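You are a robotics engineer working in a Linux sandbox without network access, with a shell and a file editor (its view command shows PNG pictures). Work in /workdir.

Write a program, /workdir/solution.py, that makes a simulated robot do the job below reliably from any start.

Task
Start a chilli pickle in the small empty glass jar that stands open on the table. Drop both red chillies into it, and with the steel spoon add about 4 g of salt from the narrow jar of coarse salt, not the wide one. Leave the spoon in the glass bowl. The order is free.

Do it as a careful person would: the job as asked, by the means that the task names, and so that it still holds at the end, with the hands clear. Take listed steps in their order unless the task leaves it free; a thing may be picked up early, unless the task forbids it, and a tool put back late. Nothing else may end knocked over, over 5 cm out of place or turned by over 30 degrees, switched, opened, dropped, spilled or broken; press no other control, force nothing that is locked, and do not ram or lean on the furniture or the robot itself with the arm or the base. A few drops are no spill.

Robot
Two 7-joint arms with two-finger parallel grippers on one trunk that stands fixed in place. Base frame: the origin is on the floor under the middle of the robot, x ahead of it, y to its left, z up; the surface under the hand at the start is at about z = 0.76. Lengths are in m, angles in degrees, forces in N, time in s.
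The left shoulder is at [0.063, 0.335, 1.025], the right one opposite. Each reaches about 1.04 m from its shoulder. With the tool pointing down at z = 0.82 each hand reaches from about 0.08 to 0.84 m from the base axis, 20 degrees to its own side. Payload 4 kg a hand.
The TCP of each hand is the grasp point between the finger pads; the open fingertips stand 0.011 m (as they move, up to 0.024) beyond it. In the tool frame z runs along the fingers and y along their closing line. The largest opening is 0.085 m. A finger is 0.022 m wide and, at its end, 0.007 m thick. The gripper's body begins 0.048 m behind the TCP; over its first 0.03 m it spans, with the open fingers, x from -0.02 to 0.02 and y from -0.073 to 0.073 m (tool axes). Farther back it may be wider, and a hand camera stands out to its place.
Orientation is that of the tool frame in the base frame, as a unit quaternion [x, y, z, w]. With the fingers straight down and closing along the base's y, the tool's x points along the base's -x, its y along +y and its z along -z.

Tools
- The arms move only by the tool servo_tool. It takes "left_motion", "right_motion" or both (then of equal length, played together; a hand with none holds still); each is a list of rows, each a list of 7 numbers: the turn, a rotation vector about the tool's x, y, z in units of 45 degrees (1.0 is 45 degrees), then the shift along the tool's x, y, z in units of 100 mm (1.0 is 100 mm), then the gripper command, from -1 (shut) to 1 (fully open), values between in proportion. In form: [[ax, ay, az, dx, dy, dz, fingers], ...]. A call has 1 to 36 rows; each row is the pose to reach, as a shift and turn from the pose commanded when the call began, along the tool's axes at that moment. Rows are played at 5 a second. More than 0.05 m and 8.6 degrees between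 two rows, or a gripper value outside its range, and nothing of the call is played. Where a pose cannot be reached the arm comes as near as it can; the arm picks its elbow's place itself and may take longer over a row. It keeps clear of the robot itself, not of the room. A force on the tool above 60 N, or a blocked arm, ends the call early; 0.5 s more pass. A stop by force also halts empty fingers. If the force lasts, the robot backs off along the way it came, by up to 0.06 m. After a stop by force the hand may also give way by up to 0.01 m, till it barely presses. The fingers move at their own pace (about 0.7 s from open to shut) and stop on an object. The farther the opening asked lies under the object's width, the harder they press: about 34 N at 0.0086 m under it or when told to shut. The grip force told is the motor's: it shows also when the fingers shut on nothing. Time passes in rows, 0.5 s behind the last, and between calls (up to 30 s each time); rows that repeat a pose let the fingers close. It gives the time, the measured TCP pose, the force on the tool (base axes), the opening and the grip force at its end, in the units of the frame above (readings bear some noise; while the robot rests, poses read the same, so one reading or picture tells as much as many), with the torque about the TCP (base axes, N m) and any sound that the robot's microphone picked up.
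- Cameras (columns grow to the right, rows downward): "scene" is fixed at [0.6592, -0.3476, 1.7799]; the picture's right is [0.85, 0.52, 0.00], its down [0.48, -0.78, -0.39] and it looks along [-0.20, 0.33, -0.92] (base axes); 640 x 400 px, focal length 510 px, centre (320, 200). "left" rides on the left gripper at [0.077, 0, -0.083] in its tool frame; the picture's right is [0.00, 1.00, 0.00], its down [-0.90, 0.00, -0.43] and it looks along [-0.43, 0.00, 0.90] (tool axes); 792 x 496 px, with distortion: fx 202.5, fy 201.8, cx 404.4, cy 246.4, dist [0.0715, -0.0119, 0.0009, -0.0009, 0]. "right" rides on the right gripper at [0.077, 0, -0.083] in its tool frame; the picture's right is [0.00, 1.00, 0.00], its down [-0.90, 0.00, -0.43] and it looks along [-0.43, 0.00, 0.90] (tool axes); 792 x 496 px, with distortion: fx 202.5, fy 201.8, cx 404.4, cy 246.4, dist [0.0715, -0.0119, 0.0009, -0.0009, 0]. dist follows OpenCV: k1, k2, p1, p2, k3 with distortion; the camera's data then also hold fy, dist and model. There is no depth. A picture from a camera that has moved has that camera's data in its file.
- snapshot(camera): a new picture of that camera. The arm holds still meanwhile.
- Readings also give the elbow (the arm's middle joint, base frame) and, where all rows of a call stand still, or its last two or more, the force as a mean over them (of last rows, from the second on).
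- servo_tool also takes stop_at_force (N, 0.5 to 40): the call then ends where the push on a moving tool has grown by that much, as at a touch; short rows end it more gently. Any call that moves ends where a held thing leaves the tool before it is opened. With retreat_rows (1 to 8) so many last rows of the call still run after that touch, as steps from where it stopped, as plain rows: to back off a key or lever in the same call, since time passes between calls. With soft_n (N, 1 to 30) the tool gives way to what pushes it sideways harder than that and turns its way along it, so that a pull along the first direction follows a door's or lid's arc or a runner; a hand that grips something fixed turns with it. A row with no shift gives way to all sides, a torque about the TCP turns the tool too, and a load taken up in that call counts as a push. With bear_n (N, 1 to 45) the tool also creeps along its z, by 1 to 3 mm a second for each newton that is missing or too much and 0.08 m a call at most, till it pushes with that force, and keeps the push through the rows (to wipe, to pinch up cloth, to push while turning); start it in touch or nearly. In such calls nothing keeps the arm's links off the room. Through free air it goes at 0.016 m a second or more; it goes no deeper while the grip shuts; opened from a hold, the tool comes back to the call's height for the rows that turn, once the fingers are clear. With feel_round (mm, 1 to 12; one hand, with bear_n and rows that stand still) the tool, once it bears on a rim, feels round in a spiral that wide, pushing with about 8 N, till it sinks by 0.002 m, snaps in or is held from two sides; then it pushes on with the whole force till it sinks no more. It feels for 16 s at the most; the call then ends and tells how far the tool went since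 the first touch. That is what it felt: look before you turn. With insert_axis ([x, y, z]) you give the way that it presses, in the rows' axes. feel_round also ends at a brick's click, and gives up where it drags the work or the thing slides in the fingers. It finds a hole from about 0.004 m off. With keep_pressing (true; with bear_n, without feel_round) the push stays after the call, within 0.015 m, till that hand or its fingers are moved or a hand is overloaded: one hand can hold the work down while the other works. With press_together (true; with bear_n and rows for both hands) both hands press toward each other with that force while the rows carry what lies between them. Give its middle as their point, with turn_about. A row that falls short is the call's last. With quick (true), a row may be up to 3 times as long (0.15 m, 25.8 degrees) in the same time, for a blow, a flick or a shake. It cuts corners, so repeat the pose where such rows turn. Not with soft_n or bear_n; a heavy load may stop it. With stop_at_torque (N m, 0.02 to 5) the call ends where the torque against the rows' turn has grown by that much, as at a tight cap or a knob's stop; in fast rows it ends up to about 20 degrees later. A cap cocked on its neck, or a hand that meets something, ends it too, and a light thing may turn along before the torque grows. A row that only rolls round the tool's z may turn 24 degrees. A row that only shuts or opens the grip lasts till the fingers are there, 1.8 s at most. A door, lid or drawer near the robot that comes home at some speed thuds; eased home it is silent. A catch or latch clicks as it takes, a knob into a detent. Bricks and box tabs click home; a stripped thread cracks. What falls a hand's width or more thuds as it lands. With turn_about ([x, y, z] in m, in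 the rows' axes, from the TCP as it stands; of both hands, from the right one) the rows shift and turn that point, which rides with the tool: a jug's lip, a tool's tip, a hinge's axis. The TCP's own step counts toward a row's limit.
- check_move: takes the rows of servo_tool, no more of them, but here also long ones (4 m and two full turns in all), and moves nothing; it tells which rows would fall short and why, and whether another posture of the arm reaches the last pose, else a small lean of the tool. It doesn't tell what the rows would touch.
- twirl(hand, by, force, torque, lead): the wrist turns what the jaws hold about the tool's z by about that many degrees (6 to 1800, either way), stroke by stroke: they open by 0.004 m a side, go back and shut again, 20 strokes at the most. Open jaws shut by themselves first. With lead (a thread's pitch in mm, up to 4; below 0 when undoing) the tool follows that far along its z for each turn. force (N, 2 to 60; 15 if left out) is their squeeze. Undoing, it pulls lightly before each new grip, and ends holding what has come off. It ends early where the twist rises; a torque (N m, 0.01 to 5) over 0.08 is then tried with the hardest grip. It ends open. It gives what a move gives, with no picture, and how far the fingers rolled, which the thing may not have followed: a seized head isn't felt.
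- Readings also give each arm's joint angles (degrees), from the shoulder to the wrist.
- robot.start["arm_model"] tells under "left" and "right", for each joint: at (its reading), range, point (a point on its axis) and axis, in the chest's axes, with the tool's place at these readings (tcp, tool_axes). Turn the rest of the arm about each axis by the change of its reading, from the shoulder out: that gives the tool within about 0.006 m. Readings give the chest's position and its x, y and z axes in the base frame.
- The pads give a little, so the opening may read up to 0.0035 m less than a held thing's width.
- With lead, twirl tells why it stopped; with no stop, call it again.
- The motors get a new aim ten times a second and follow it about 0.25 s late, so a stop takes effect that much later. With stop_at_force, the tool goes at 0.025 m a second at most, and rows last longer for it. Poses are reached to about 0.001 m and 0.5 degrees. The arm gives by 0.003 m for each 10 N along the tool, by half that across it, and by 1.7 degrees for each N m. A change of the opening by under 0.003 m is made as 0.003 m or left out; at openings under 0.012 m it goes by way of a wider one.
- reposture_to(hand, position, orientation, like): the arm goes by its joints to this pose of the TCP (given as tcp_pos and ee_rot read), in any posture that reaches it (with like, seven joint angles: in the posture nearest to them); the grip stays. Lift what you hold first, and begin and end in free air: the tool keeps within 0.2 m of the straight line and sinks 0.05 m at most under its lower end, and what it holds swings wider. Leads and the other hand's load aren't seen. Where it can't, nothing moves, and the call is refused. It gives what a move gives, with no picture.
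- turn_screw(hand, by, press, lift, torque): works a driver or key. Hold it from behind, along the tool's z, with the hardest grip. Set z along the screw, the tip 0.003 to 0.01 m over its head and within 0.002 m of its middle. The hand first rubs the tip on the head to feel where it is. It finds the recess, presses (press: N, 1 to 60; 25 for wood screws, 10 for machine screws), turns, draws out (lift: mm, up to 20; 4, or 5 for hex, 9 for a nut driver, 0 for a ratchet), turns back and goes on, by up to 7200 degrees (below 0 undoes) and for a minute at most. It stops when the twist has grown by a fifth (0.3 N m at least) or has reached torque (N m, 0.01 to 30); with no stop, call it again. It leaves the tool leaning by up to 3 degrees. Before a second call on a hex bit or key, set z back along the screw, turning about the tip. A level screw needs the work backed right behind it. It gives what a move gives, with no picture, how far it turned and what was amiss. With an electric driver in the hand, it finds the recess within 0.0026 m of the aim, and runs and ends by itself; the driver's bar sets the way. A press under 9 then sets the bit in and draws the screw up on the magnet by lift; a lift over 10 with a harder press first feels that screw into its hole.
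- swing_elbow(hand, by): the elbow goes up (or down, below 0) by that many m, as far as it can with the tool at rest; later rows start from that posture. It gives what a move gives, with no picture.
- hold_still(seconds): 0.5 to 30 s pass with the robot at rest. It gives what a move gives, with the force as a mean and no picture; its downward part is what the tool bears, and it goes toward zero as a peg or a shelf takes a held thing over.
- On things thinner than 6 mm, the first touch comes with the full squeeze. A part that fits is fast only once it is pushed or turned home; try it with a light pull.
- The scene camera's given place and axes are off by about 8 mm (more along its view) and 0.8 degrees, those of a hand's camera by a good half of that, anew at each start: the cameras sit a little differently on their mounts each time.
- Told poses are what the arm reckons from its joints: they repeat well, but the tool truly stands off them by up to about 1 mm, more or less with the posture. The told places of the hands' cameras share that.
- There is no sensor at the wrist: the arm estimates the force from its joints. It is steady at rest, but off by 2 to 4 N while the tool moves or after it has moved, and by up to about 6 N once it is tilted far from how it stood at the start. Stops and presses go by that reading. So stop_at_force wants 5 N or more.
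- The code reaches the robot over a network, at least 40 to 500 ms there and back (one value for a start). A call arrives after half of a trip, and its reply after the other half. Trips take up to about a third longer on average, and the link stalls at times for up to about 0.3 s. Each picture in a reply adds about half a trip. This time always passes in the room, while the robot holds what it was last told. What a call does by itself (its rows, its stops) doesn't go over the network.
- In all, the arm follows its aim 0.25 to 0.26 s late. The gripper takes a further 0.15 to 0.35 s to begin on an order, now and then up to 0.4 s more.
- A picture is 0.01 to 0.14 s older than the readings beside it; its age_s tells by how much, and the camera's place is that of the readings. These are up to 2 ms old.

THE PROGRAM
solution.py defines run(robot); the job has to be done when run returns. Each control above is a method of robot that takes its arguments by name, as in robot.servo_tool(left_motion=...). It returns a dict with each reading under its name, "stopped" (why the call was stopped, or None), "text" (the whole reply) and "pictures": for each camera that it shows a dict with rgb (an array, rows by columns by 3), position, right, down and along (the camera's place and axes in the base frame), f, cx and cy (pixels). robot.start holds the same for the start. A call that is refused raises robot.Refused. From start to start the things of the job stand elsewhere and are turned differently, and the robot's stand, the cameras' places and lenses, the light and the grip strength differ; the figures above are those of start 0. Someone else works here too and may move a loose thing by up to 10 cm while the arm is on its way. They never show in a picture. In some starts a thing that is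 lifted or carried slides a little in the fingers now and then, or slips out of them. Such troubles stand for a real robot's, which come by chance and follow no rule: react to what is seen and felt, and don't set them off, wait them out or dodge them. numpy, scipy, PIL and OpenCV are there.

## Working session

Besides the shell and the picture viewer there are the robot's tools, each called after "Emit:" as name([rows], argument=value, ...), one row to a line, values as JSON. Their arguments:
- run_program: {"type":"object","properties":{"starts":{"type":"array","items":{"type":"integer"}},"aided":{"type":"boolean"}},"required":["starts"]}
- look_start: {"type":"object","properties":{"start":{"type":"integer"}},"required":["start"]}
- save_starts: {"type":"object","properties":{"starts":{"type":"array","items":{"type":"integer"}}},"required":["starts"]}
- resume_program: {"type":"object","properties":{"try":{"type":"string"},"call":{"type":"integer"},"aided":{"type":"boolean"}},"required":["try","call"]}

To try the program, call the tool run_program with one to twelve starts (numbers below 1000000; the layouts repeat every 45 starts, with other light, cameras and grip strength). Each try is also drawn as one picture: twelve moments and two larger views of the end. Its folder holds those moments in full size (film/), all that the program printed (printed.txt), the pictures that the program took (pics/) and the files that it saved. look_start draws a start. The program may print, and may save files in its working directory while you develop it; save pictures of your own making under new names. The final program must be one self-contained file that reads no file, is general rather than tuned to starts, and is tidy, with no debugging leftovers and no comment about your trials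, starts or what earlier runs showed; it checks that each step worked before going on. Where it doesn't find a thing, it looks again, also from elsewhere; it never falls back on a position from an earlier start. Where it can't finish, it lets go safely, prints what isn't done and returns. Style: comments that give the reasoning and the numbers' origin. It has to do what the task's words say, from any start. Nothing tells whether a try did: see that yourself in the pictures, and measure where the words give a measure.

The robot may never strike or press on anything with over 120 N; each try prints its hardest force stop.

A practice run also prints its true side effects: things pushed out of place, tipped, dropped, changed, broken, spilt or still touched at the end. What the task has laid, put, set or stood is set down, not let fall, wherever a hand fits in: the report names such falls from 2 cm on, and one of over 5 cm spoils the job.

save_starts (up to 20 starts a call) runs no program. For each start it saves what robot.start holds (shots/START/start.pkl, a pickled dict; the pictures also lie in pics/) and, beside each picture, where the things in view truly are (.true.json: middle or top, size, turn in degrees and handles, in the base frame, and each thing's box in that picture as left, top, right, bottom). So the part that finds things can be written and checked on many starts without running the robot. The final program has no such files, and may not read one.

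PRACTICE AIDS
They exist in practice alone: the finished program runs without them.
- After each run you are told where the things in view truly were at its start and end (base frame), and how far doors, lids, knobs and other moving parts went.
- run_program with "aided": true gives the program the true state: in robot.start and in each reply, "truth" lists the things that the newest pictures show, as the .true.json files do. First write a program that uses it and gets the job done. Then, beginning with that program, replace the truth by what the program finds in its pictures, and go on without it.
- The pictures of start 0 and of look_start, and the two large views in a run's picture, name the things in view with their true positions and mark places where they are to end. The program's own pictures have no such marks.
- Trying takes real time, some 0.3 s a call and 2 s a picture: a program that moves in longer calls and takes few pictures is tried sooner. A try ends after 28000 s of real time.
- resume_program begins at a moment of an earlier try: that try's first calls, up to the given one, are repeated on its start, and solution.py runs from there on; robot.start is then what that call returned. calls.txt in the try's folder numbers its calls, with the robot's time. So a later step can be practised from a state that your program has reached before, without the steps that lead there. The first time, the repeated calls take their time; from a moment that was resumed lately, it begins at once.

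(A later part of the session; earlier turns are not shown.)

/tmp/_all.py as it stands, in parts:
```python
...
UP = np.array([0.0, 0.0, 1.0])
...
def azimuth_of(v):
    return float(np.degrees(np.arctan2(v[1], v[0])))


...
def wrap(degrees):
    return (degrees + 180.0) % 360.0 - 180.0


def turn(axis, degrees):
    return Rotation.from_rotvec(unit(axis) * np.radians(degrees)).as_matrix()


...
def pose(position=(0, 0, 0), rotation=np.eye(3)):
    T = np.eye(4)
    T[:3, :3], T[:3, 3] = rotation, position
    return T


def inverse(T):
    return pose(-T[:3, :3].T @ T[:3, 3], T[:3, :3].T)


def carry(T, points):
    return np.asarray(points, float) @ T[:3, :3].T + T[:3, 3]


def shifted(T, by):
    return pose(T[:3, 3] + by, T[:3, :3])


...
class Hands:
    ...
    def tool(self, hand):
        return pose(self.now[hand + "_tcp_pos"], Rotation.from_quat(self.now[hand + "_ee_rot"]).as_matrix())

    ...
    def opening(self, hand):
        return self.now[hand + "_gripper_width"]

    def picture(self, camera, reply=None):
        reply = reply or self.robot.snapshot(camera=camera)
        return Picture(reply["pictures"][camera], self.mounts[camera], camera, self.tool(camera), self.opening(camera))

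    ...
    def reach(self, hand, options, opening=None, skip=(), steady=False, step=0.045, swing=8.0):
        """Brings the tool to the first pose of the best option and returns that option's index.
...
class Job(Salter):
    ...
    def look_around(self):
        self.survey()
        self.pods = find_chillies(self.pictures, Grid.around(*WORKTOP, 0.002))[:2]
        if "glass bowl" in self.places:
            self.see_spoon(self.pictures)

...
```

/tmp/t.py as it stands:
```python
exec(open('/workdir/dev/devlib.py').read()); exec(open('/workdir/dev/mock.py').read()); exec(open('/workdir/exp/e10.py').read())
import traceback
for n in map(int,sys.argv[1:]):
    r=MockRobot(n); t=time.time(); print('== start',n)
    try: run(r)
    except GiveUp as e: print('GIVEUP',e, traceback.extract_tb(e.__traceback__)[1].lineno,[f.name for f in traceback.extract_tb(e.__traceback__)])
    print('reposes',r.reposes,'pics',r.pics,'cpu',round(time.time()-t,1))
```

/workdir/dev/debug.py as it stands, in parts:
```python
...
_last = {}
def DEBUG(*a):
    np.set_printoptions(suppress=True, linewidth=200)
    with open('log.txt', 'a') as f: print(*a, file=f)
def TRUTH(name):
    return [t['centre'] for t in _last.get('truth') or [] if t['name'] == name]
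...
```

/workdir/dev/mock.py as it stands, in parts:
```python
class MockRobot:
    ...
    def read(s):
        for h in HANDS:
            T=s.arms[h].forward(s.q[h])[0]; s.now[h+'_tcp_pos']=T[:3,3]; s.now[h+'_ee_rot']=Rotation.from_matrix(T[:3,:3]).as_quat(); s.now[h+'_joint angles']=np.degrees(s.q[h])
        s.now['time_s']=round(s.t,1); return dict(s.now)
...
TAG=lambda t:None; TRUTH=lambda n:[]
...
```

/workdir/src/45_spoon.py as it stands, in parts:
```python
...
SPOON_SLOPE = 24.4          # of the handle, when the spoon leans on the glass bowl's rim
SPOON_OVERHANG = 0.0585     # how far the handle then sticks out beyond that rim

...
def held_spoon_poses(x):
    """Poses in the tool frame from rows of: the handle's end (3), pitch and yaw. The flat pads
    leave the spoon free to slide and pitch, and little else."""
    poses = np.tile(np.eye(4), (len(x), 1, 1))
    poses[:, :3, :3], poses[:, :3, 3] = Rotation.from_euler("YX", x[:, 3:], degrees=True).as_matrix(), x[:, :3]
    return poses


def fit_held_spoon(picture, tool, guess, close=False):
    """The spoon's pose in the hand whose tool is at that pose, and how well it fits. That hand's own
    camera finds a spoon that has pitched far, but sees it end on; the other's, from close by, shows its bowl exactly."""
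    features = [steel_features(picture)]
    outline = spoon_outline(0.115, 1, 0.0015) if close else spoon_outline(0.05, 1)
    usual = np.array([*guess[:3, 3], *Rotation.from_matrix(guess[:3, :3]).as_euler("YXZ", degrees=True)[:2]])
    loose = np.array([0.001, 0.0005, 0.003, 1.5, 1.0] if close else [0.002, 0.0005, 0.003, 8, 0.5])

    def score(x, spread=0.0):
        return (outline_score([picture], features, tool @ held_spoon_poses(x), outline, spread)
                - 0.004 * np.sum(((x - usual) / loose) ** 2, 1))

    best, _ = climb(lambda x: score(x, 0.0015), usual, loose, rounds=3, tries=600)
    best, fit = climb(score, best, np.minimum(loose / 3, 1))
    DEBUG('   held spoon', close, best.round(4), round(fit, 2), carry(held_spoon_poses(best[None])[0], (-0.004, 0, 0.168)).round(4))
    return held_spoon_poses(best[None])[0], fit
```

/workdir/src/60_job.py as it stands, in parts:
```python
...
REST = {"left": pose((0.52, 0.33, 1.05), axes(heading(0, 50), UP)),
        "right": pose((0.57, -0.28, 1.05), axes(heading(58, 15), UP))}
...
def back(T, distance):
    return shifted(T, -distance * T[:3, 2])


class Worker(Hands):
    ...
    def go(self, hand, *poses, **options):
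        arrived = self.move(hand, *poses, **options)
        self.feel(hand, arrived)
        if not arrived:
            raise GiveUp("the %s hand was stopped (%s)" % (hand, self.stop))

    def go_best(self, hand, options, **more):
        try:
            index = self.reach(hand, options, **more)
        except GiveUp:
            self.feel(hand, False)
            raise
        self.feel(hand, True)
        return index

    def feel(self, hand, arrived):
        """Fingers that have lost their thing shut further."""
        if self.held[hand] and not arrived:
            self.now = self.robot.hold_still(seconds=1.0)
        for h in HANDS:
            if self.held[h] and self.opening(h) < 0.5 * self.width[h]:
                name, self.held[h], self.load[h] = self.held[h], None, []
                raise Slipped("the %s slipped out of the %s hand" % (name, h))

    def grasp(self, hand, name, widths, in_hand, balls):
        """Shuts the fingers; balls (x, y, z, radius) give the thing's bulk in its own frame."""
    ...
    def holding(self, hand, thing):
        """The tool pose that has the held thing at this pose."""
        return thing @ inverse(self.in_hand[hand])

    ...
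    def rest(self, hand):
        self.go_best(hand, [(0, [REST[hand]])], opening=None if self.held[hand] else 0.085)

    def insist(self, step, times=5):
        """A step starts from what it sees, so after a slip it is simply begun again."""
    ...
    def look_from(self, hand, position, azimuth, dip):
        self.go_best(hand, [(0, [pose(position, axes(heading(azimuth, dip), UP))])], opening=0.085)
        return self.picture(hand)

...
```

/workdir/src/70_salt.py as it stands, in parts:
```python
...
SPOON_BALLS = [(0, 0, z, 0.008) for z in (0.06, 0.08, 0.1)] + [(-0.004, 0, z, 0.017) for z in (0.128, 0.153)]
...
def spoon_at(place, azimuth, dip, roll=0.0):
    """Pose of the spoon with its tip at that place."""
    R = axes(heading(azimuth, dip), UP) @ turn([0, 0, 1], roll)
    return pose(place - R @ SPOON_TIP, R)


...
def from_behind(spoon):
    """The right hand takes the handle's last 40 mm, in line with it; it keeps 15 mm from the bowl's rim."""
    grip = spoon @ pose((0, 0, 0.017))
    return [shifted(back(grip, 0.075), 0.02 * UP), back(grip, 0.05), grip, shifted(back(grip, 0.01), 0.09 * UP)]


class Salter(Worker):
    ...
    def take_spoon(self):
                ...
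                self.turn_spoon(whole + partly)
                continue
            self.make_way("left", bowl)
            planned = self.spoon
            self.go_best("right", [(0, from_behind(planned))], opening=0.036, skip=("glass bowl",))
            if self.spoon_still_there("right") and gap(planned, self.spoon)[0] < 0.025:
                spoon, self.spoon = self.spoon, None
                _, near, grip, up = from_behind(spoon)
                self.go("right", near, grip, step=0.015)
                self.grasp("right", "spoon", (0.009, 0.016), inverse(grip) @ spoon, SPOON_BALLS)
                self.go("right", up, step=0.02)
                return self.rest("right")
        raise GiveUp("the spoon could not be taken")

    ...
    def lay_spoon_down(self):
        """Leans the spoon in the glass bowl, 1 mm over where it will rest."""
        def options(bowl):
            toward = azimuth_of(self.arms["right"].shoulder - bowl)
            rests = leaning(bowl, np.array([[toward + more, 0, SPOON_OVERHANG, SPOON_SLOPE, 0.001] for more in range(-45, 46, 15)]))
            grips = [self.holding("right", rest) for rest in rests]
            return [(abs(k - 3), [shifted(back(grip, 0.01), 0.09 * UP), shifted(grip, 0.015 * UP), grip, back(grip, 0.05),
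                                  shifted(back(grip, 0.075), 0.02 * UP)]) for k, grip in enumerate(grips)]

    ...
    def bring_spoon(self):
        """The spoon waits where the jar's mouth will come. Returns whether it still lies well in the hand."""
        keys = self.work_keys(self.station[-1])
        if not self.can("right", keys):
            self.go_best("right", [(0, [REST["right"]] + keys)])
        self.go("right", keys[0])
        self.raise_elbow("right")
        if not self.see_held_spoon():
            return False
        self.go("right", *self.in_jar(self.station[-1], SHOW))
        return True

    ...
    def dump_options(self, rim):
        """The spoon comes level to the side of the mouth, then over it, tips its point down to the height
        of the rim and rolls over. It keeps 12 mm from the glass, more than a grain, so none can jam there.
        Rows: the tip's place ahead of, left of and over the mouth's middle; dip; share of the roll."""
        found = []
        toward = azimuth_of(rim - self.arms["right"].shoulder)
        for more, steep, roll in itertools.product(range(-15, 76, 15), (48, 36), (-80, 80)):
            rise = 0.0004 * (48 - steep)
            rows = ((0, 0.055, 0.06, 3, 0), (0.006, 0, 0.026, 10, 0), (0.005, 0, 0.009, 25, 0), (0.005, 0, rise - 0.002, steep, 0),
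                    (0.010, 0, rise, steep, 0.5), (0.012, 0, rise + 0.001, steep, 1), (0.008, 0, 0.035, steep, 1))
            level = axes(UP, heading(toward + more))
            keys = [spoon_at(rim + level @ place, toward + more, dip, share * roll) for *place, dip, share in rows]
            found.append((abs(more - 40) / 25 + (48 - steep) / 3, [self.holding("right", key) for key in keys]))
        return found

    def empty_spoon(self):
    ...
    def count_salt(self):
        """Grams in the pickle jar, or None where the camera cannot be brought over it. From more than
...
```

```bash
cd /workdir && for s in 5 8 11 12; do echo == $s; grep -v "pic \|cand\|check glass\|elbow" runs/015_start$s/log.txt | cut -c1-170; done | head -230; ls runs/015_start5
```

```text
== 5
salt jar [0.8175 0.2279 0.8835] 0.56
glass bowl [0.6886 0.107  0.8114] 0.45
empty jar [ 0.871  -0.0738  0.878 ] 0.55
   spoon [ 6.6658  7.0146  0.0592 23.9839  0.0004] 0.52
STEP look over the table 15.9
   spoon [ 6.2429  6.2696  0.0606 24.5234 -0.0006] 0.33
   grasp left spoon 0.0129 21.0 [-0.1, -0.8, -0.4] 35.1
   spoon [208.5463   5.5964   0.0606  25.557    0.001 ] 0.4
   grasp right spoon 0.0131 20.7 [1.9, 0.5, -0.8] 57.6
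SLIP the spoon slipped out of the right hand 61.2 None [array([0.52, 0.33, 1.05]), array([0.593, 0.05 , 0.926])]
   spoon [205.7504   5.8934   0.0575  23.802    0.0003] 0.47
   spoon [205.4568   6.1536   0.0599  25.2462   0.001 ] 0.41
   grasp right spoon 0.0131 20.6 [1.3, 1.6, -0.7] 71.9
SLIP the spoon slipped out of the right hand 75.0 None [array([0.52, 0.33, 1.05]), array([0.592, 0.056, 0.911])]
   spoon [205.8502   6.5049   0.0571  23.2134   0.0004] 0.46
   spoon [206.419    5.517    0.0602  25.7406   0.0008] 0.38
   grasp right spoon 0.0131 21.2 [1.1, 1.6, -1.3] 85.6
SLIP the spoon slipped out of the right hand 89.1 None [array([0.52, 0.33, 1.05]), array([0.591, 0.054, 0.93 ])]
   spoon [201.6599   0.8964   0.057   23.6046   0.0006] 0.5
   spoon [202.3393  -0.4408   0.0563  24.6244   0.0007] 0.55
   grasp left spoon 0.0131 20.8 [-1.4, -0.6, -1.1] 107.1
   spoon [215.4696  -0.7876   0.0592  25.2224   0.001 ] 0.45
   grasp right spoon 0.0131 20.4 [1.7, 0.9, -1.1] 126.2
   held spoon False [ 0.0022  0.0001 -0.0173 -2.1455  0.1068] 0.4 [-0.008  -0.0002  0.1504]
   check salt jar [0.8176 0.2279 0.8835] [0.0001 0.     0.    ] 0.58 [[0.818, 0.228, 0.821]]
   check salt jar [0.8174 0.2285 0.8835] [-0.0001  0.0007  0.    ] 0.74 [[0.818, 0.228, 0.821]]
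   grasp left salt jar 0.0757 20.8 [1.0, -0.3, 0.6] 140.9
   held jar [ 0.0426 -0.0001 -0.0178 23.2851] 0.19 [0.04, 0.08, 0.14, 0.06, 0.19, 0.04, 0.05]
   held jar [ 0.0427 -0.0004 -0.0178 23.2525] 0.19 [0.07, 0.19, 0.09, 0.14, 0.06, 0.05, 0.09]
   set down False stopped in row 15 (left hand): the force on the tool changed by as much as was asked; the commanded pose now lies on the row's line, as far along as the
   check salt jar [0.817  0.2262 0.8835] [-0.0004 -0.0023  0.001 ] 0.71 [[0.817, 0.226, 0.821]]
   check salt jar [0.8164 0.2261 0.8835] [-0.0006 -0.0001  0.    ] 0.62 [[0.817, 0.226, 0.821]]
   check salt jar [0.8162 0.2268 0.8835] [-0.0002  0.0007  0.    ] 0.69 [[0.817, 0.226, 0.821]]
   grasp left salt jar 0.0757 20.9 [1.1, -1.1, -0.2] 163.3
   held jar [ 0.0425 -0.0011 -0.0151 24.2983] 0.2 [0.11, 0.09, 0.08, 0.09, 0.2, 0.09, 0.2]
   held jar [ 0.0427 -0.0008 -0.0152 24.2067] 0.2 [0.02, 0.09, 0.08, 0.05, 0.2, 0.05, 0.2]
   set down False stopped in row 15 (left hand): the force on the tool changed by as much as was asked; the commanded pose now lies on the row's line, as far along as the
   check salt jar [0.8182 0.2266 0.8835] [ 0.0021 -0.0002  0.001 ] 0.73 [[0.818, 0.227, 0.821]]
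   check salt jar [0.8176 0.2267 0.8835] [-0.0007  0.0001  0.    ] 0.59 [[0.818, 0.227, 0.821]]
   check salt jar [0.818  0.2269 0.8835] [0.0004 0.0001 0.    ] 0.67 [[0.818, 0.227, 0.821]]
   grasp left salt jar 0.0752 20.7 [0.8, -0.9, 0.6] 184.8
   held jar [ 0.0677  0.0004 -0.0234 20.7929] 0.54 [0.54, 0.54, 0.54, 0.46, 0.49, 0.46, 0.32]
   camera in jar frame [-0.0524  0.0004  0.0299]
   stations [0.2 0.2 0.4 0.8 1.  1.1] [0.69 0.02 1.03] -7
   held jar [ 0.0665  0.0001 -0.0232 20.834 ] 0.62 [0.62, 0.62, 0.62, 0.62, 0.45, 0.45, 0.62]
   camera in jar frame [-0.0521  0.0001  0.031 ]
   held spoon False [ 0.0042  0.0005 -0.0159 -7.9396  0.3453] 0.42 [-0.023  -0.0005  0.15  ]
   held spoon True [ 0.0039  0.0004 -0.0158 -7.8809  0.1647] 0.41 [-0.0231 -0.0001  0.15  ]
   LOAD False 0.0 199.7
   held spoon True [ 0.004   0.0002 -0.0161 -7.4441 -0.0288] 0.4 [-0.0218  0.0003  0.1499]
   LOAD True 2.15 205.3
   scooped 0.0721 heap 0.0678
   held spoon True [ 0.004   0.0001 -0.0155 -6.8639 -0.2935] 0.39 [-0.0201  0.0009  0.1508]
   LOAD True 3.26 211.1
   scooped 0.0722 heap 0.0678
   check empty jar [ 0.8702 -0.0739  0.878 ] [-0.0008 -0.0001  0.    ] 0.45 [[0.87, -0.073, 0.819]]
   check empty jar [ 0.8698 -0.074   0.878 ] [-0.0004 -0.      0.    ] 0.53 [[0.87, -0.073, 0.819]]
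   held spoon False [ 0.0052  0.0005 -0.0137 -7.3855 -0.9965] 0.22 [-0.0204  0.0034  0.1524]
   top view [ 0.8518 -0.1004  0.878 ] 0.59 [[0.852, -0.1, 0.82]]
   SALT load 3.26 counted 4.284856797287292 total 4.28 227.6
STEP add the salt 227.6
   held jar [ 0.065  -0.     -0.0244 24.4921] 0.6 [0.6, 0.6, 0.6, 0.6, 0.55, 0.6, 0.3]
   held jar [ 0.0641 -0.0002 -0.0248 25.3943] 0.55 [0.55, 0.55, 0.55, 0.5, 0.55, 0.55, 0.55]
   set down True None [-0.00031551 -0.00003736  0.00160245] [1.2, -0.9, 2.6]
   check salt jar [0.8159 0.2265 0.8835] [-0.0021 -0.0003  0.001 ] 0.69 [[0.816, 0.227, 0.821]]
STEP put the salt jar back 257.3
   held spoon False [ 0.004  -0.0001 -0.016  -6.2496 -0.3807] 0.42 [-0.0183  0.001   0.1506]
   held spoon False [ 0.0053 -0.0001 -0.0138  9.7877 -0.3028] 0.1 [0.0299 0.0008 0.1525]
   spoon [215.0376   0.2281   0.0558  22.6075   0.0008] 0.39
STEP leave the spoon in the glass bowl 271.0
   pinch plans [(np.float64(26.3), 'left'), (np.float64(8.6), 'right')]
   pod [ 0.3996 -0.3919  0.7645] [array([ 0.3999, -0.3952,  0.7645])] (0.0, (1, 0, 0)) [[0.331, -0.124, 0.763], [0.391, -0.39, 0.764], [0.558, -0.385, 0.763], [0.559, -0.
   grasp right chilli 0.0103 21.3 [1.0, -1.0, 2.0] 283.4
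   check empty jar [ 0.8442 -0.1115  0.878 ] [-0.0076 -0.011   0.    ] 0.13 [[0.824, -0.111, 0.82]]
   again empty jar [ 0.8208 -0.1071  0.878 ] 0.58 [[0.821, -0.109, 0.82]]
   again empty jar [ 0.8206 -0.1069  0.878 ] 0.44 [[0.821, -0.102, 0.819]]
   check empty jar [ 0.8178 -0.0995  0.878 ] [-0.0028  0.0073  0.    ] 0.74 [[0.817, -0.098, 0.819]]
   check empty jar [ 0.8183 -0.097   0.878 ] [0.0004 0.0025 0.    ] 0.75 [[0.817, -0.099, 0.82]]
   check empty jar [ 0.8132 -0.1048  0.878 ] [-0.005  -0.0078  0.    ] 0.57 [[0.81, -0.107, 0.819]]
   check empty jar [ 0.8076 -0.1107  0.878 ] [-0.0056 -0.0059  0.    ] 0.51 [[0.807, -0.109, 0.82]]
   check empty jar [ 0.8077 -0.1099  0.878 ] [0.0001 0.0009 0.    ] 0.49 [[0.807, -0.106, 0.82]]
   check empty jar [ 0.8081 -0.1109  0.878 ] [ 0.0004 -0.0011  0.    ] 0.75 [[0.808, -0.11, 0.819]]
   dropped 0 404 [[0.331, -0.124, 0.763], [0.814, -0.112, 0.793]]
   pinch plans [(np.float64(12.0), 'left'), (np.float64(8.8), 'right')]
   pod [ 0.3312 -0.1288  0.7645] [array([ 0.3305, -0.1292,  0.7645])] (0.0, (1, 0, 0)) [[0.331, -0.124, 0.763], [0.815, -0.111, 0.793]]
   grasp right chilli 0.0092 21.0 [0.7, 0.7, 0.7] 318.8
   check empty jar [ 0.814  -0.1102  0.878 ] [0.0059 0.0008 0.    ] 0.75 [[0.814, -0.11, 0.819]]
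   check empty jar [ 0.8145 -0.11    0.878 ] [0.0005 0.0001 0.    ] 0.75 [[0.815, -0.109, 0.819]]
STEP drop both red chillies in 331.5
STEP clear the hands 335.5
== 8
salt jar [0.7955 0.0473 0.8835] 0.61
glass bowl [0.6381 0.2079 0.8114] 0.54
empty jar [ 0.635  -0.0038  0.878 ] 0.55
   spoon [ 6.5384  6.8014  0.0553 24.4892  0.0006] 0.42
STEP look over the table 15.8
   spoon [ 6.8727  8.2536  0.0666 24.4459 -0.0007] 0.33
   grasp left spoon 0.0132 41.5 [1.0, -0.2, 1.8] 34.4
SLIP the spoon slipped out of the left hand 39.8 None [array([0.692, 0.132, 0.856]), array([ 0.68 , -0.169,  1.02 ])]
   spoon [318.0322   2.3125   0.0568  22.6965  -0.0006] 0.47
   spoon [317.9972   4.051    0.0649  24.736   -0.0006] 0.38
   grasp left spoon 0.0132 41.4 [0.4, 1.6, -0.4] 52.1
   spoon [221.0118   3.4333   0.054   21.8021   0.0004] 0.32
   grasp right spoon 0.0132 41.4 [-1.6, -2.5, 1.7] 75.2
   held spoon False [-0.0001  0.0001 -0.0187 -1.5719 -0.1917] 0.27 [-0.0087  0.0006  0.1491]
   check salt jar [0.7947 0.0473 0.8835] [-0.0008 -0.0001  0.    ] 0.74 [[0.796, 0.047, 0.821]]
   check salt jar [0.7954 0.0477 0.8835] [0.0006 0.0004 0.    ] 0.71 [[0.796, 0.047, 0.821]]
   grasp left salt jar 0.0739 41.7 [-0.3, 1.2, 0.9] 94.2
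   held jar [ 0.0678 -0.0002 -0.0241 21.0744] 0.64 [0.64, 0.61, 0.64, 0.31, 0.61, 0.35, 0.64]
   camera in jar frame [-0.0517 -0.0002  0.0298]
   stations [0.2 0.7 1.4 1.4 1.5 1.5] [0.7  0.1  1.03] 0
   held jar [ 0.0637 -0.0001 -0.0247 23.3692] 0.68 [0.56, 0.68, 0.68, 0.58, 0.45, 0.56, 0.22]
   camera in jar frame [-0.0482 -0.0001  0.0354]
   held spoon False [ 0.0022 -0.     -0.0194 -1.5626  0.473 ] 0.39 [-0.0064 -0.0014  0.1484]
   held spoon True [ 0.0026  0.0001 -0.0208 -2.7031 -0.1649] 0.38 [-0.0093  0.0006  0.1468]
   LOAD False 0.0 109.3
   held spoon True [ 0.0029 -0.     -0.02   -3.1621 -0.0787] 0.4 [-0.0104  0.0002  0.1475]
   LOAD True 1.35 114.7
   scooped 0.0721 heap 0.0694
   held spoon True [ 0.0033 -0.0001 -0.0207 -3.0339 -0.4215] 0.39 [-0.0095  0.0012  0.1468]
   LOAD True 2.58 120.2
   scooped 0.0746 heap 0.0708
   check empty jar [ 0.6355 -0.0029  0.878 ] [0.0005 0.0009 0.    ] 0.21 [[0.635, -0.004, 0.819]]
   again empty jar [ 0.5313 -0.0487  0.878 ] 0.32 [[0.635, -0.004, 0.819]]
   again empty jar [ 0.5148 -0.1284  0.878 ] 0.2 [[0.635, -0.004, 0.819]]
   again empty jar [ 0.5463 -0.1709  0.878 ] 0.3 [[0.635, -0.004, 0.819]]
STEP add the salt 135.8
   held jar [ 0.0611 -0.0003 -0.0267 27.1085] 0.63 [0.63, 0.63, 0.55, 0.63, 0.63, 0.37, 0.55]
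   held jar [ 0.0619 -0.0002 -0.0263 26.8943] 0.74 [0.74, 0.74, 0.65, 0.74, 0.45, 0.74, 0.47]
   set down True None [ 0.00094505 -0.00052044  0.00212236] [2.2, 1.4, 2.6]
   check salt jar [0.7875 0.0523 0.8835] [-0.0079  0.0047  0.001 ] 0.72 [[0.79, 0.053, 0.822]]
   check salt jar [0.7879 0.0532 0.8835] [0.0004 0.0008 0.    ] 0.71 [[0.789, 0.054, 0.822]]
STEP put the salt jar back 160.8
   held spoon False [ 0.0039 -0.0003 -0.0213 -2.6711 -0.0738] 0.29 [-0.0079 -0.0001  0.1463]
   held spoon False [ 0.0039 -0.0002 -0.0224  3.7122 -0.6072] 0.04 [0.0108 0.0016 0.1455]
   spoon [221.9872   2.6752   0.0632  26.0304   0.0004] 0.29
STEP leave the spoon in the glass bowl 172.1
   pinch plans [(np.float64(23.7), 'left'), (np.float64(10.2), 'right')]
   pod [ 0.4076 -0.2876  0.7645] [array([ 0.4082, -0.2862,  0.7645])] (0.0, (-1, 0, 0)) [[0.41, 0.039, 0.763], [0.411, -0.291, 0.764], [0.508, -0.285, 0.763], [0.509, -0.
   grasp right chilli 0.0099 41.6 [-0.6, -0.8, 1.0] 181.4
   check empty jar [ 0.5388 -0.1597  0.878 ] [-0.0075  0.0111  0.    ] 0.09 [[0.635, -0.004, 0.819]]
   again empty jar [ 0.5349 -0.1588  0.878 ] 0.38 [[0.635, -0.004, 0.819]]
   again empty jar [ 0.5346 -0.1588  0.878 ] 0.25 [[0.635, -0.004, 0.819]]
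   again empty jar [ 0.5365 -0.3798  0.878 ] 0.29 [[0.635, -0.004, 0.819]]
   check empty jar [ 0.5252 -0.3841  0.878 ] [-0.0114 -0.0042  0.    ] 0.06 [[0.635, -0.004, 0.819]]
   again empty jar [ 0.4481 -0.4623  0.878 ] 0.32 [[0.635, -0.004, 0.819]]
   again empty jar [ 0.6004 -0.3386  0.878 ] 0.14 [[0.635, -0.004, 0.819]]
   again empty jar [ 0.4389 -0.1306  0.878 ] 0.32 [[0.635, -0.004, 0.819]]
   check empty jar [ 0.4276 -0.1386  0.878 ] [-0.0113 -0.008   0.    ] 0.07 [[0.635, -0.004, 0.819]]
   again empty jar [ 0.5108 -0.1431  0.878 ] 0.44 [[0.635, -0.004, 0.819]]
   again empty jar [ 0.3687 -0.2588  0.878 ] 0.17 [[0.635, -0.004, 0.819]]
   again empty jar [ 0.243  -0.3646  0.878 ] 0.28 [[0.635, -0.004, 0.819]]
STEP drop both red chillies in 223.1
STEP clear the hands 242.4
== 11
salt jar [0.9213 0.044  0.8835] 0.47
glass bowl [0.6891 0.1579 0.8114] 0.46
empty jar [ 0.691  -0.0601  0.878 ] 0.57
   spoon [ 6.5891  7.013   0.0574 23.8202  0.0003] 0.56
STEP look over the table 15.8
   spoon [ 6.4807  5.6619  0.0609 24.6167 -0.0008] 0.42
   grasp left spoon 0.0132 28.3 [-0.4, 0.0, -0.6] 34.0
   spoon [211.0855   6.6257   0.0556  21.6543   0.0003] 0.37
   grasp right spoon 0.0132 29.2 [-0.1, -2.0, 2.7] 55.0
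   held spoon False [ 0.0022 -0.0002 -0.0178 -4.1841 -0.121 ] 0.36 [-0.0141  0.0002  0.1495]
   check salt jar [0.9207 0.0437 0.8835] [-0.0006 -0.0003  0.    ] 0.45 [[0.921, 0.044, 0.821]]
   check salt jar [0.9214 0.0435 0.8835] [ 0.0006 -0.0002  0.    ] 0.39 [[0.921, 0.044, 0.821]]
   grasp left salt jar 0.0756 28.6 [-1.2, 2.0, -0.8] 68.9
   held jar [ 0.069   0.0001 -0.0253 20.5277] 0.57 [0.57, 0.57, 0.45, 0.5, 0.23, 0.23, 0.19]
   camera in jar frame [-0.0513  0.0001  0.0277]
   stations [0.2 0.2 0.2 0.7 0.7 1.4] [0.69 0.02 1.03] -7
   held jar [ 0.0688 -0.     -0.0247 20.5789] 0.62 [0.62, 0.62, 0.62, 0.55, 0.62, 0.54, 0.36]
   camera in jar frame [-0.0517 -0.      0.0282]
   held spoon False [ 0.0043 -0.     -0.0189 -7.6549  0.1447] 0.35 [-0.022  -0.0004  0.1471]
   held spoon True [ 0.0037  0.0001 -0.0234 -7.8902 -0.0331] 0.43 [-0.0233  0.0002  0.1424]
   LOAD False 0.0 83.1
   held spoon True [ 0.0036  0.0001 -0.025  -9.3732 -0.2391] 0.39 [-0.0277  0.0008  0.1401]
   LOAD True 2.93 88.6
   scooped 0.0721 heap 0.0662
   check empty jar [ 0.6902 -0.0614  0.878 ] [-0.0008 -0.0012  0.    ] 0.37 [[0.69, -0.06, 0.819]]
   check empty jar [ 0.6897 -0.0575  0.878 ] [-0.0005  0.0038  0.    ] 0.4 [[0.69, -0.06, 0.819]]
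   held spoon False [ 0.004  -0.0001 -0.0233 -8.5997  0.3806] 0.13 [-0.0251 -0.0012  0.1422]
   top view [ 0.6875 -0.0598  0.878 ] 0.72 [[0.69, -0.06, 0.819]]
   SALT load 2.93 counted 4.935099397069487 total 4.56 102.6
STEP add the salt 102.6
   held jar [ 0.0687 -0.0001 -0.0252 20.5721] 0.58 [0.58, 0.58, 0.58, 0.58, 0.52, 0.24, 0.15]
STEP put the salt jar back 120.4
   held spoon False [ 0.0057 -0.     -0.0218 -9.7786  0.1581] 0.26 [-0.0268 -0.0005  0.1431]
SLIP the spoon slipped out of the right hand 126.2 None [array([0.917, 0.043, 0.822]), array([0.629, 0.071, 0.925])]
STEP leave the spoon in the glass bowl 129.8
   pinch plans [(np.float64(30.0), 'left'), (np.float64(8.6), 'right')]
STEP drop both red chillies in 131.0
STEP clear the hands 135.0
== 12
salt jar [1.0064 0.2656 0.8835] 0.43
glass bowl [0.6382 0.158  0.8114] 0.51
empty jar [ 0.6609 -0.0075  0.878 ] 0.51
   spoon [ 5.9831  6.1556  0.0587 25.0702  0.0006] 0.43
STEP look over the table 15.6
   spoon [ 6.0749  5.0749  0.0733 24.9673 -0.0006] 0.29
   grasp left spoon 0.0129 30.1 [0.5, -1.9, 0.4] 33.8
   spoon [215.1779   7.1119   0.064   27.0859   0.001 ] 0.39
   grasp right spoon 0.0131 29.9 [-2.6, -0.7, 0.5] 56.6
SLIP the spoon slipped out of the right hand 59.7 None [array([0.52, 0.33, 1.05]), array([0.549, 0.09 , 0.91 ])]
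   spoon [219.0272   6.1343   0.0579  23.6213   0.0004] 0.42
   spoon [218.9048   5.5853   0.059   25.6577   0.0003] 0.32
   grasp right spoon 0.0131 29.7 [-2.1, -0.4, -0.6] 69.3
   held spoon False [ 0.0018 -0.     -0.0155 -3.8503 -0.1519] 0.4 [-0.0134  0.0004  0.1518]
   check salt jar [1.0065 0.2661 0.8835] [0.     0.0005 0.    ] 0.78 [[1.007, 0.266, 0.821]]
   check salt jar [1.006  0.266  0.8835] [-0.0005 -0.0001  0.    ] 0.75 [[1.007, 0.266, 0.821]]
   grasp left salt jar 0.0743 29.7 [0.7, -0.5, 0.9] 85.0
   held jar [ 0.0645 -0.0013 -0.0166 15.0103] 0.42 [0.36, 0.26, 0.26, 0.42, 0.28, 0.29, 0.29]
   camera in jar frame [-0.0609 -0.0013  0.0293]
   stations [0.5 1.  1.1 1.3 1.6 1.7] [0.7  0.1  1.03] 0
   held jar [ 0.0697 -0.0007 -0.0217 20.0787] 0.43 [0.29, 0.43, 0.34, 0.28, 0.43, 0.31, 0.43]
   camera in jar frame [-0.0551 -0.0007  0.0279]
   held spoon False [ 0.0025  0.0004 -0.017  -4.3407 -0.1061] 0.42 [-0.0142  0.0007  0.1502]
   held spoon True [ 0.0029  0.0006 -0.0172 -4.0941  0.1708] 0.45 [-0.0131  0.0001  0.1501]
   LOAD False 0.05 102.0
   held spoon True [ 0.0027  0.0008 -0.0175 -4.9721 -0.0186] 0.38 [-0.0158  0.0009  0.1495]
   LOAD True 1.64 107.3
   scooped 0.072 heap 0.0688
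   held spoon True [ 0.0025  0.0007 -0.017  -5.8937  0.312 ] 0.38 [-0.0187 -0.0002  0.1497]
   LOAD True 3.53 112.7
   scooped 0.0737 heap 0.0683
   check empty jar [ 0.6603 -0.0067  0.878 ] [-0.0006  0.0009  0.    ] 0.32 [[0.661, -0.008, 0.819]]
   check empty jar [ 0.6606 -0.0082  0.878 ] [ 0.0003 -0.0016  0.    ] 0.33 [[0.661, -0.008, 0.819]]
   held spoon False [ 0.0028  0.0011 -0.0172 -6.1014 -0.1263] 0.13 [-0.019   0.0015  0.1494]
   top view [0.6606 0.0057 0.878 ] 0.69 [[0.661, 0.005, 0.819]]
calls.txt
film
film.png
log.txt
metas.pkl
pics
printed.txt
solution.py
```

```bash
cd /workdir && grep -h "LATE" runs/016_start*/log.txt | head -30; grep -H "SLIP" runs/01[1-6]_start*/log.txt | cut -c1-200; grep -H "grasp" runs/01[1-6]_start*/log.txt | awk '{print $1,$3,$4,$5,$6,$7}' | sort -u -k1,1 | head -30; cat dev/devlib.py dev/mock.py dev/t.py
```

```text
runs/015_start11/log.txt:SLIP the spoon slipped out of the right hand 126.2 None [array([0.917, 0.043, 0.822]), array([0.629, 0.071, 0.925])]
runs/015_start12/log.txt:SLIP the spoon slipped out of the right hand 59.7 None [array([0.52, 0.33, 1.05]), array([0.549, 0.09 , 0.91 ])]
runs/015_start5/log.txt:SLIP the spoon slipped out of the right hand 61.2 None [array([0.52, 0.33, 1.05]), array([0.593, 0.05 , 0.926])]
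runs/015_start5/log.txt:SLIP the spoon slipped out of the right hand 75.0 None [array([0.52, 0.33, 1.05]), array([0.592, 0.056, 0.911])]
runs/015_start5/log.txt:SLIP the spoon slipped out of the right hand 89.1 None [array([0.52, 0.33, 1.05]), array([0.591, 0.054, 0.93 ])]
runs/015_start8/log.txt:SLIP the spoon slipped out of the left hand 39.8 None [array([0.692, 0.132, 0.856]), array([ 0.68 , -0.169,  1.02 ])]
runs/016_start5/log.txt:SLIP the spoon slipped out of the left hand 41.9 stopped in row 16 (left hand): the held thing left the tool; the commanded pose is now the measured one [array([0.667, 0.023, 0
runs/013_start0/log.txt: right chilli 0.0092 34.0 [0.1,
runs/013_start10/log.txt: left chilli 0.0091 29.7 [1.7,
runs/013_start18/log.txt: right chilli 0.0093 23.4 [-1.8,
runs/013_start2/log.txt: left chilli 0.0092 28.4 [0.4,
runs/014_start0/log.txt: right chilli 0.0104 33.8 [1.3,
runs/014_start10/log.txt: right chilli 0.0091 29.7 [0.7,
runs/014_start18/log.txt: right chilli 0.0093 24.2 [-3.3,
runs/014_start2/log.txt: right chilli 0.0092 28.5 [-0.6,
runs/015_start11/log.txt: left spoon 0.0132 28.3 [-0.4,
runs/015_start12/log.txt: left spoon 0.0129 30.1 [0.5,
runs/015_start5/log.txt: left spoon 0.0129 21.0 [-0.1,
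runs/015_start8/log.txt: left spoon 0.0132 41.5 [1.0,
runs/016_start11/log.txt: left spoon 0.0132 28.9 [-0.1,
runs/016_start12/log.txt: left spoon 0.0129 30.0 [0.1,
runs/016_start5/log.txt: left spoon 0.0129 20.8 [-1.1,
runs/016_start8/log.txt: left spoon 0.0132 42.1 [-0.1,
import glob,json,os,sys,time,pickle
def loadsrc(upto='99'):
    src=''.join(open(f).read() for f in sorted(glob.glob('/workdir/src/*.py')) if os.path.basename(f)[:2]<=upto)
    open('/tmp/_all.py','w').write(src)
    return compile(src,'/tmp/_all.py','exec')
exec(loadsrc()); np.set_printoptions(suppress=True,linewidth=200); DEBUG=print
def new_mounts(): return {n:np.zeros(6) for n in('left','right','scene')}
def loadpic(f,mounts,opening=0.085):
    d=json.load(open(f[:-4]+'.json')); d['rgb']=cv2.imread(f)[:,:,::-1].copy(); n=f[:-4].split('_')[-1]
    p=Picture(d,mounts[n],n,None,opening); p.tool=p.told@inverse(CAM); p.file=f; return p
def draw(im,p,pts,col=(0,255,0),sc=1,off=(0,0)):
    for u,v in (p.project(pts)-off+0.5)*sc-0.5:
        if abs(u)<1e4 and abs(v)<1e4: cv2.circle(im,(int(round(u)),int(round(v))),1,col,-1)
def zoom(p,box,sc): 
    x0,y0,x1,y1=box; return cv2.resize(p.rgb[y0:y1,x0:x1],None,fx=sc,fy=sc,interpolation=cv2.INTER_CUBIC)
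def tile(ims,cols):
    ims=[np.dstack([i]*3) if i.ndim==2 else i for i in ims]
    H=max(i.shape[0] for i in ims); W=max(i.shape[1] for i in ims)
    ims=[cv2.copyMakeBorder(np.ascontiguousarray(i),0,H-i.shape[0],0,W-i.shape[1],0) for i in ims]
    while len(ims)%cols: ims.append(np.zeros_like(ims[0]))
    return np.vstack([np.hstack(ims[i:i+cols]) for i in range(0,len(ims),cols)])
def save(im,f='/workdir/view/a.png'): cv2.imwrite(f,np.clip(im,0,255).astype(np.uint8)[:,:,::-1])
def truth(s):
    th={}
    for c in ['scene','left','right']:
        for t in json.load(open(f'/workdir/shots/{s}/pics/000_{c}.true.json'))['things']:
            th.setdefault((t['name'],tuple(t['centre'])),t)
    return list(th.values())
def tfind(s,name): return [t for t in truth(s) if t['name']==name]
def survey(s,run='009'):
    f=f'/workdir/dev/cache_{run}_{s}.pkl'; m=new_mounts()
    pics=[loadpic(x,m) for x in sorted(glob.glob(f'/workdir/runs/{run}_start{s}/pics/*.png')) if 'scene' not in x][:6]
    if os.path.exists(f):
        for k,v in pickle.load(open(f,'rb')).items(): m[k][:]=v
    else:
        t=time.time(); n=calibrate(pics,m); print('cal',s,n,round(time.time()-t,1)); pickle.dump(m,open(f,'wb'))
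    return pics
CAM=pose((0.077,0,-0.083),Rotation.from_matrix(np.column_stack([[0,1,0],[-.9026,0,-.4305],[-.4305,0,.9026]])).as_matrix())
def runpics(s,run):
    P=survey(s,run); m={p.name:p.mount for p in P}; out={}
    for f in sorted(glob.glob(f'/workdir/runs/{run}_start{s}/pics/*.png')):
        if 'scene' in f: continue
        p=loadpic(f,m); p.tool=p.told@inverse(CAM); out[os.path.basename(f)[:3] if '000' not in os.path.basename(f) else p.name]=p
    return out
def metapics(s,run):
    """pictures of a run that saved metas.pkl, in the order taken"""
    d=f'/workdir/runs/{run}_start{s}'; M=pickle.load(open(d+'/metas.pkl','rb'))
    files=[f for f in sorted(glob.glob(d+'/pics/*.png')) if 'scene' not in f]; out=[]
    for k,m in enumerate(M):
        cand=[f for f in files if f.endswith(m['name']+'.png')]
        f=min(cand,key=lambda f:np.linalg.norm(np.array(json.load(open(f[:-4]+'.json'))['position'])-m['told'][:3,3])>1e-6); files.remove(f)
        p=loadpic(f,{m['name']:(m['mount'] if k>5 else [x for x in M if x['name']==m['name']][-1]['mount']).copy()},m['opening']); p.tool=m['tools'][m['name']]; p.m=m; p.tag=m['tag']; p.k=k; p.s=s; out.append(p)
    return out
class MockRobot:
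    """kinematics only; pictures come from a survey run, perception is patched by mockjob()"""
    class Refused(Exception): pass
    def __init__(s,n):
        s.start=pickle.load(open(f'/workdir/shots/{n}/start.pkl','rb')); s.now=dict(s.start); s.t=0; s.n=n
        s.arms={h:Arm(s.start,h) for h in HANDS}; s.q={h:np.radians(s.start[h+'_joint angles']) for h in HANDS}
        s.cmd={h:s.arms[h].forward(s.q[h])[0] for h in HANDS}; s.log=[]; s.block={h:0 for h in HANDS}; s.reposes=0; s.pics=0; s.now['stopped']=None
    def read(s):
        for h in HANDS:
            T=s.arms[h].forward(s.q[h])[0]; s.now[h+'_tcp_pos']=T[:3,3]; s.now[h+'_ee_rot']=Rotation.from_matrix(T[:3,:3]).as_quat(); s.now[h+'_joint angles']=np.degrees(s.q[h])
        s.now['time_s']=round(s.t,1); return dict(s.now)
    def snapshot(s,camera):
        s.t+=.4; s.pics+=1; d=dict(s.start['pictures'][camera]); C=s.arms[camera].forward(s.q[camera])[0]@CAM
        d.update(position=C[:3,3],right=C[:3,0],down=C[:3,1],along=C[:3,2]); return dict(pictures={camera:d},text='')
    def hold_still(s,seconds): s.t+=seconds; return s.read()
    def servo_tool(s,**k):
        for h in HANDS:
            if h+'_motion' in k:
                rows=k[h+'_motion']; assert 1<=len(rows)<=36
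                P=[s.cmd[h]@pose(np.array(r[3:6])*.1,Rotation.from_rotvec(np.array(r[:3])*np.pi/4).as_matrix()) for r in rows]
                for A,B in zip([s.cmd[h]]+P,P):
                    d,a=gap(A,B); assert d<=0.05 and a<=8.6,(d,a)
                qs,e=s.arms[h].follow(s.q[h][None],[route([s.cmd[h]]+P,0.02,4)]); s.q[h]=qs[0,-1]; s.cmd[h]=P[-1]
                if e.max()>0.003: print('   MOCK short',h,e.max(),np.degrees(s.q[h]).round()); s.cmd[h]=s.arms[h].forward(s.q[h])[0]
                s.now[h+'_gripper_width']=max(s.block[h],(rows[-1][6]+1)*0.0425); s.t+=len(rows)*.2+.9
        return s.read()
    def reposture_to(s,hand,position,orientation,like):
        T=pose(position,Rotation.from_quat(orientation).as_matrix()); q=s.arms[hand].approach(np.radians(like)[None],T[None],10)[0][0]
        s.t+=1+np.degrees(abs(q-s.q[hand]).max())/20; s.q[hand]=q; s.cmd[hand]=T; s.reposes+=1; return s.read()
def _swing(s,hand,by):
    u=s.arms[hand].upright([s.cmd[hand]]); s.q[hand]=u[0 if s.q[hand][5]>0 else 1]; s.t+=3; return s.read()
MockRobot.swing_elbow=_swing
def _survey(self):
    n=self.robot.n
    for v in VIEWS: self.look_from(*v)
    real=glob.glob(f'/workdir/dev/cache_*_{n}.pkl')
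    self.room.heights[:]=TABLE; P=self.room.grid.points(0)[...,:2]; T=truth(n)
    for t in T:
        if t['name'] not in RIMS and t['name'] not in('spoon','chilli') and t['foot_top_z'][1]>0.775 and max(t['size'][:2])<0.3:
            m=np.linalg.norm(P-t['centre'][:2],axis=-1)<min(t['size'][:2])/2+0.01; self.room.heights[m]=np.maximum(self.room.heights[m],min(0.885,t['foot_top_z'][1]+0.015))
    b=tfind(n,'glass bowl')[0]; R=turn(UP,b['yaw']+90); bc=np.array(b['centre'])
    for off,r,top in(((.192,.287),.068,.885),((-.148,.007),.045,.82),((-.098,.247),.08,.80),((.07,.27),.04,.83)):
        self.room.heights[np.linalg.norm(P-(bc+R@[*off,0])[:2],axis=-1)<r]=top
    if real: self.room.survey(survey(n,sorted(real)[-1].split('_')[-2]))
    for name in RIMS: self.note(name,np.array([*tfind(n,name)[0]['centre'][:2],RIMS[name][1]]))
    self.robot.spoon=leaning(self.places['glass bowl'],np.array([[b['yaw']+90+6.7,6.5,.0585,24.4,0]]))[0]
    self.room.cloth=self.room.heights==TABLE
    self.robot.pods=[pose([*t['centre'][:2],TABLE+POD_RADIUS],axes(UP,heading(t['yaw']+90))) for t in tfind(n,'chilli')[:2]]
    self.robot.salt=0
def _grasp(self,hand,name,widths,in_hand,balls):
    self.robot.block[hand]=sum(widths)/2; _g(self,hand,name,widths,in_hand,balls)
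    if name=='chilli':
        P=self.robot.pods; P.pop(int(np.argmin([gap(p,self.tool(hand))[0] for p in P])))
def _release(self,hand,opening):
    T=self.tool(hand)@self.in_hand[hand]
    if self.held[hand]=='spoon': self.robot.spoon=T
    if self.held[hand]=='chilli' and T[2,3]<0.8: self.robot.pods.append(T)
    self.robot.block[hand]=0; _r(self,hand,opening)
_g,_r=Job.grasp,Job.release
Job.survey=_survey; Job.grasp=_grasp; Job.release=_release
Job.still_there=lambda s,n,h:s.view(h)
TAG=lambda t:None; TRUTH=lambda n:[]
fit_held_spoon=lambda *a,**k:(None,0)
find_leaning_spoon=lambda p,b:(ROBOT.spoon,1)
find_chillies=lambda p,g:[x.copy() for x in ROBOT.pods if np.all((g.cell(x[:3,3])>0)&(g.cell(x[:3,3])<g.shape))]
find_vessel=lambda p,n,near,*a:(near,1)
fit_held_jar=lambda p,g:(g,1)
def salt_on_spoon(p,s,heaped): return (3.3 if ROBOT.salt==0 else 0.7) if heaped else 0
def salt_in_jar(p,r): ROBOT.salt+=3.3 if ROBOT.salt==0 else 0.7; return ROBOT.salt
def red_in_jar(p,r): ROBOT.red=getattr(ROBOT,'red',0)+0.0003; return ROBOT.red
import sys
exec(open('/workdir/dev/devlib.py').read()); exec(open('/workdir/dev/mock.py').read()); exec(open(sys.argv[1]).read())
import traceback
if os.environ.get('Q'): DEBUG=lambda *a:print(*a) if a[0]=='STEP' and os.environ['Q']=='2' else None
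if os.environ.get('V'):
    _p=Hands.play
    def _play(self,hand,path,*a,**k):
        r=_p(self,hand,path,*a,**k); T=self.tool(hand)
        print('     play',hand,len(path),T[:3,3].round(2),round(azimuth_of(T[:3,2])),round(dip_of(T[:3,2])),np.degrees(self.joints(hand)).round().astype(int).tolist(),[f.name for f in traceback.extract_stack()][2:5]); return r
    Hands.play=_play
for n in map(int,sys.argv[2:]):
    r=ROBOT=MockRobot(n); t=time.time(); print('== start',n)
    try: run(r)
    except GiveUp as e: print('GIVEUP',e, traceback.extract_tb(e.__traceback__)[1].lineno,[f.name for f in traceback.extract_tb(e.__traceback__)])
    print('t',r.t.__round__(),'reposes',r.reposes,'pics',r.pics,'cpu',round(time.time()-t,1))
```

```bash
cd /workdir && cp -r src src_edge && python3 - <<'E'
import re
def sub(f,a,b,n=1):
    s=open(f).read(); assert s.count(a)>=1,(f,a); open(f,'w').write(s.replace(a,b) if n==0 else s.replace(a,b,n))
f='src/70_salt.py'
sub(f,'''    """The right hand takes the handle's last 40 mm, in line with it; it keeps 15 mm from the bowl's rim."""
    grip = spoon @ pose((0, 0, 0.017))
    return [shifted(back(grip, 0.075), 0.02 * UP), back(grip, 0.05), grip, shifted(back(grip, 0.01), 0.09 * UP)]
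''','''    """The right hand looks with its camera on top, rolls, and takes the handle's last 40 mm by its flat
    faces. It closes 2 mm high and 1.5 degrees flatter, so it lifts the spoon and doesn't lever it on the rim."""
    in_line = spoon @ pose((0.002, 0, 0.017), turn([0, 1, 0], 1.5))
    grip = in_line @ BY_THE_FACES
    return [shifted(back(in_line, 0.075), 0.02 * UP), back(grip, 0.05), grip, shifted(back(grip, 0.01), 0.09 * UP)]
''')
sub(f,'''self.grasp("right", "spoon", (0.009, 0.016), inverse(grip) @ spoon, SPOON_BALLS)''','''self.grasp("right", "spoon", (0, 0.004), held_spoon_poses(np.array([[0, 0, -0.017, 0, 0]]))[0], SPOON_BALLS)''')
sub(f,'''self.go("right", near, grip, step=0.015)
                self.grasp("right"''','''self.go("right", near, grip, step=0.015, swing=8.2)
                self.grasp("right"''')
sub(f,'''[(0, [REST["right"]] + keys)]''','''[(0, [REST["right"] @ BY_THE_FACES] + keys)]''')
sub(f,'''rows = ((0, 0.055, 0.06, 3, 0), (0.006, 0, 0.026, 10, 0),''','''rows = ((0.06, 0.03, 0.11, 5, 0), (0.004, 0, 0.022, 15, 0),''')
sub(f,'''(48, 36), (-80, 80)):''','''(48, 36), (-80,)):''')
sub(f,'''            return [(abs(k - 3), [shifted(back(grip, 0.01), 0.09 * UP), shifted(grip, 0.015 * UP), grip, back(grip, 0.05),''','''            return [(abs(k - 3), [shifted(back(grip, 0.01), 0.09 * UP), shifted(grip, 0.015 * UP), grip, back(grip, 0.05),''')
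f='src/45_spoon.py'
sub(f,'''    poses[:, :3, :3], poses[:, :3, 3] = Rotation.from_euler("YX", x[:, 3:], degrees=True).as_matrix(), x[:, :3]
    return poses
''','''    poses[:, :3, :3], poses[:, :3, 3] = Rotation.from_euler("YX", x[:, 3:], degrees=True).as_matrix(), x[:, :3]
    return poses @ inverse(BY_THE_FACES)
''')
sub(f,'''*Rotation.from_matrix(guess[:3, :3]).as_euler''','''*Rotation.from_matrix((guess @ BY_THE_FACES)[:3, :3]).as_euler''')
sub(f,'''SPOON_OVERHANG = 0.0585 ''','''BY_THE_FACES = pose(rotation=turn([0, 0, 1], 90))       # the tool in the spoon's frame, its camera to the right
SPOON_OVERHANG = 0.0585 ''')
f='src/60_job.py'
sub(f,'''        self.go_best(hand, [(0, [REST[hand]])], opening=None if self.held[hand] else 0.085)''','''        self.go_best(hand, [(0, [REST[hand] @ BY_THE_FACES if self.held[hand] == "spoon" else REST[hand]])], opening=0.085)''')
sub(f,'''    def go_best(self, hand, options, **more):
        try:
            index = self.reach(hand, options, **more)''','''    def go_best(self, hand, options, opening=None, **more):
        try:
            index = self.reach(hand, options, None if self.held[hand] else opening, **more)''')
sub(f,'''            if self.held[h] and self.opening(h) < 0.5 * self.width[h]:''','''            if self.held[h] and (self.opening(h) < 0.5 * self.width[h] - 0.001 or h == hand and "left the tool" in (self.stop or "")):''')
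E
cat > exp/grip.py <<'E'

def where(job, what, cam='right'):
    TAG(what); job.picture(cam); t = [t for t in _last.get('truth') or [] if t['name'] == 'spoon']
    S = job.tool('right') @ job.in_hand['right']
    DEBUG('IN HAND', what, job.now['time_s'], job.opening('right'), job.now['right_finger_force'], [((1000 * carry(inverse(S), x['centre'])).round(1), round(wrap(x['yaw'] - azimuth_of(S[:3, 2])), 1)) for x in t])
def run(robot):
    job = Job(robot)
    job.look_around()
    job.see_held_spoon = lambda *a: True
    for k in range(3):
        try:
            job.insist(job.take_spoon)
            where(job, 'rest')
            T = job.aim['right']
            show = job.holding('right', spoon_at(np.array([0.64, 0.03, 1.0]), 75, 5))
            job.go('right', show)
            if k == 0:
                job.look_from('left', (0.60, 0.04, 1.07), -10, 45); where(job, 'show', 'left'); job.rest('left')
            where(job, 'carry')
            low = job.holding('right', spoon_at(np.array([0.64, 0.03, 0.96]), 75, 30))
            job.go('right', low, show, show @ pose(rotation=turn([0, 0, 1], -50)), show, step=0.012)
            where(job, 'carry')
            if k < 2:
                job.empty_spoon(); where(job, 'dumped')
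                DEBUG('COUNT', job.count_salt()); where(job, 'counted')
            job.rest('right'); where(job, 'rest')
            job.lay_spoon_down()
            DEBUG('LAID', TRUTH('spoon'))
        except (GiveUp, Slipped) as e:
            DEBUG('FAILED', k, e); print(e)
            if job.held['right']: return
E
cat dev/build.sh; Q=1 python3 dev/t.py exp/none.py 5 8 11 12 0 1 2 3
```

```text
#!/bin/bash
# build.sh [exp file] : solution.py = src/*.py + debug + experiment
cd /workdir; cat src/*.py dev/debug.py $1 > solution.py; python3 -m py_compile solution.py && wc -l solution.py
== start 5
In the jar: about 4.0 g of salt and 2 red chillies.
t 234 reposes 0 pics 38 cpu 4.0
== start 8
In the jar: about 4.0 g of salt and 2 red chillies.
t 244 reposes 1 pics 38 cpu 3.6
== start 11
In the jar: about 4.0 g of salt and 2 red chillies.
t 239 reposes 0 pics 38 cpu 3.1
== start 12
In the jar: about 4.0 g of salt and 2 red chillies.
t 244 reposes 0 pics 38 cpu 3.2
== start 0
In the jar: about 4.0 g of salt and 2 red chillies.
t 231 reposes 0 pics 38 cpu 3.0
== start 1
In the jar: about 4.0 g of salt and 2 red chillies.
t 230 reposes 0 pics 38 cpu 3.3
== start 2
In the jar: about 4.0 g of salt and 2 red chillies.
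t 240 reposes 1 pics 38 cpu 3.2
== start 3
In the jar: about 4.0 g of salt and 2 red chillies.
t 238 reposes 1 pics 38 cpu 3.8
```

```bash
cd /workdir && dev/build.sh exp/grip.py
```

```text
1892 solution.py
```

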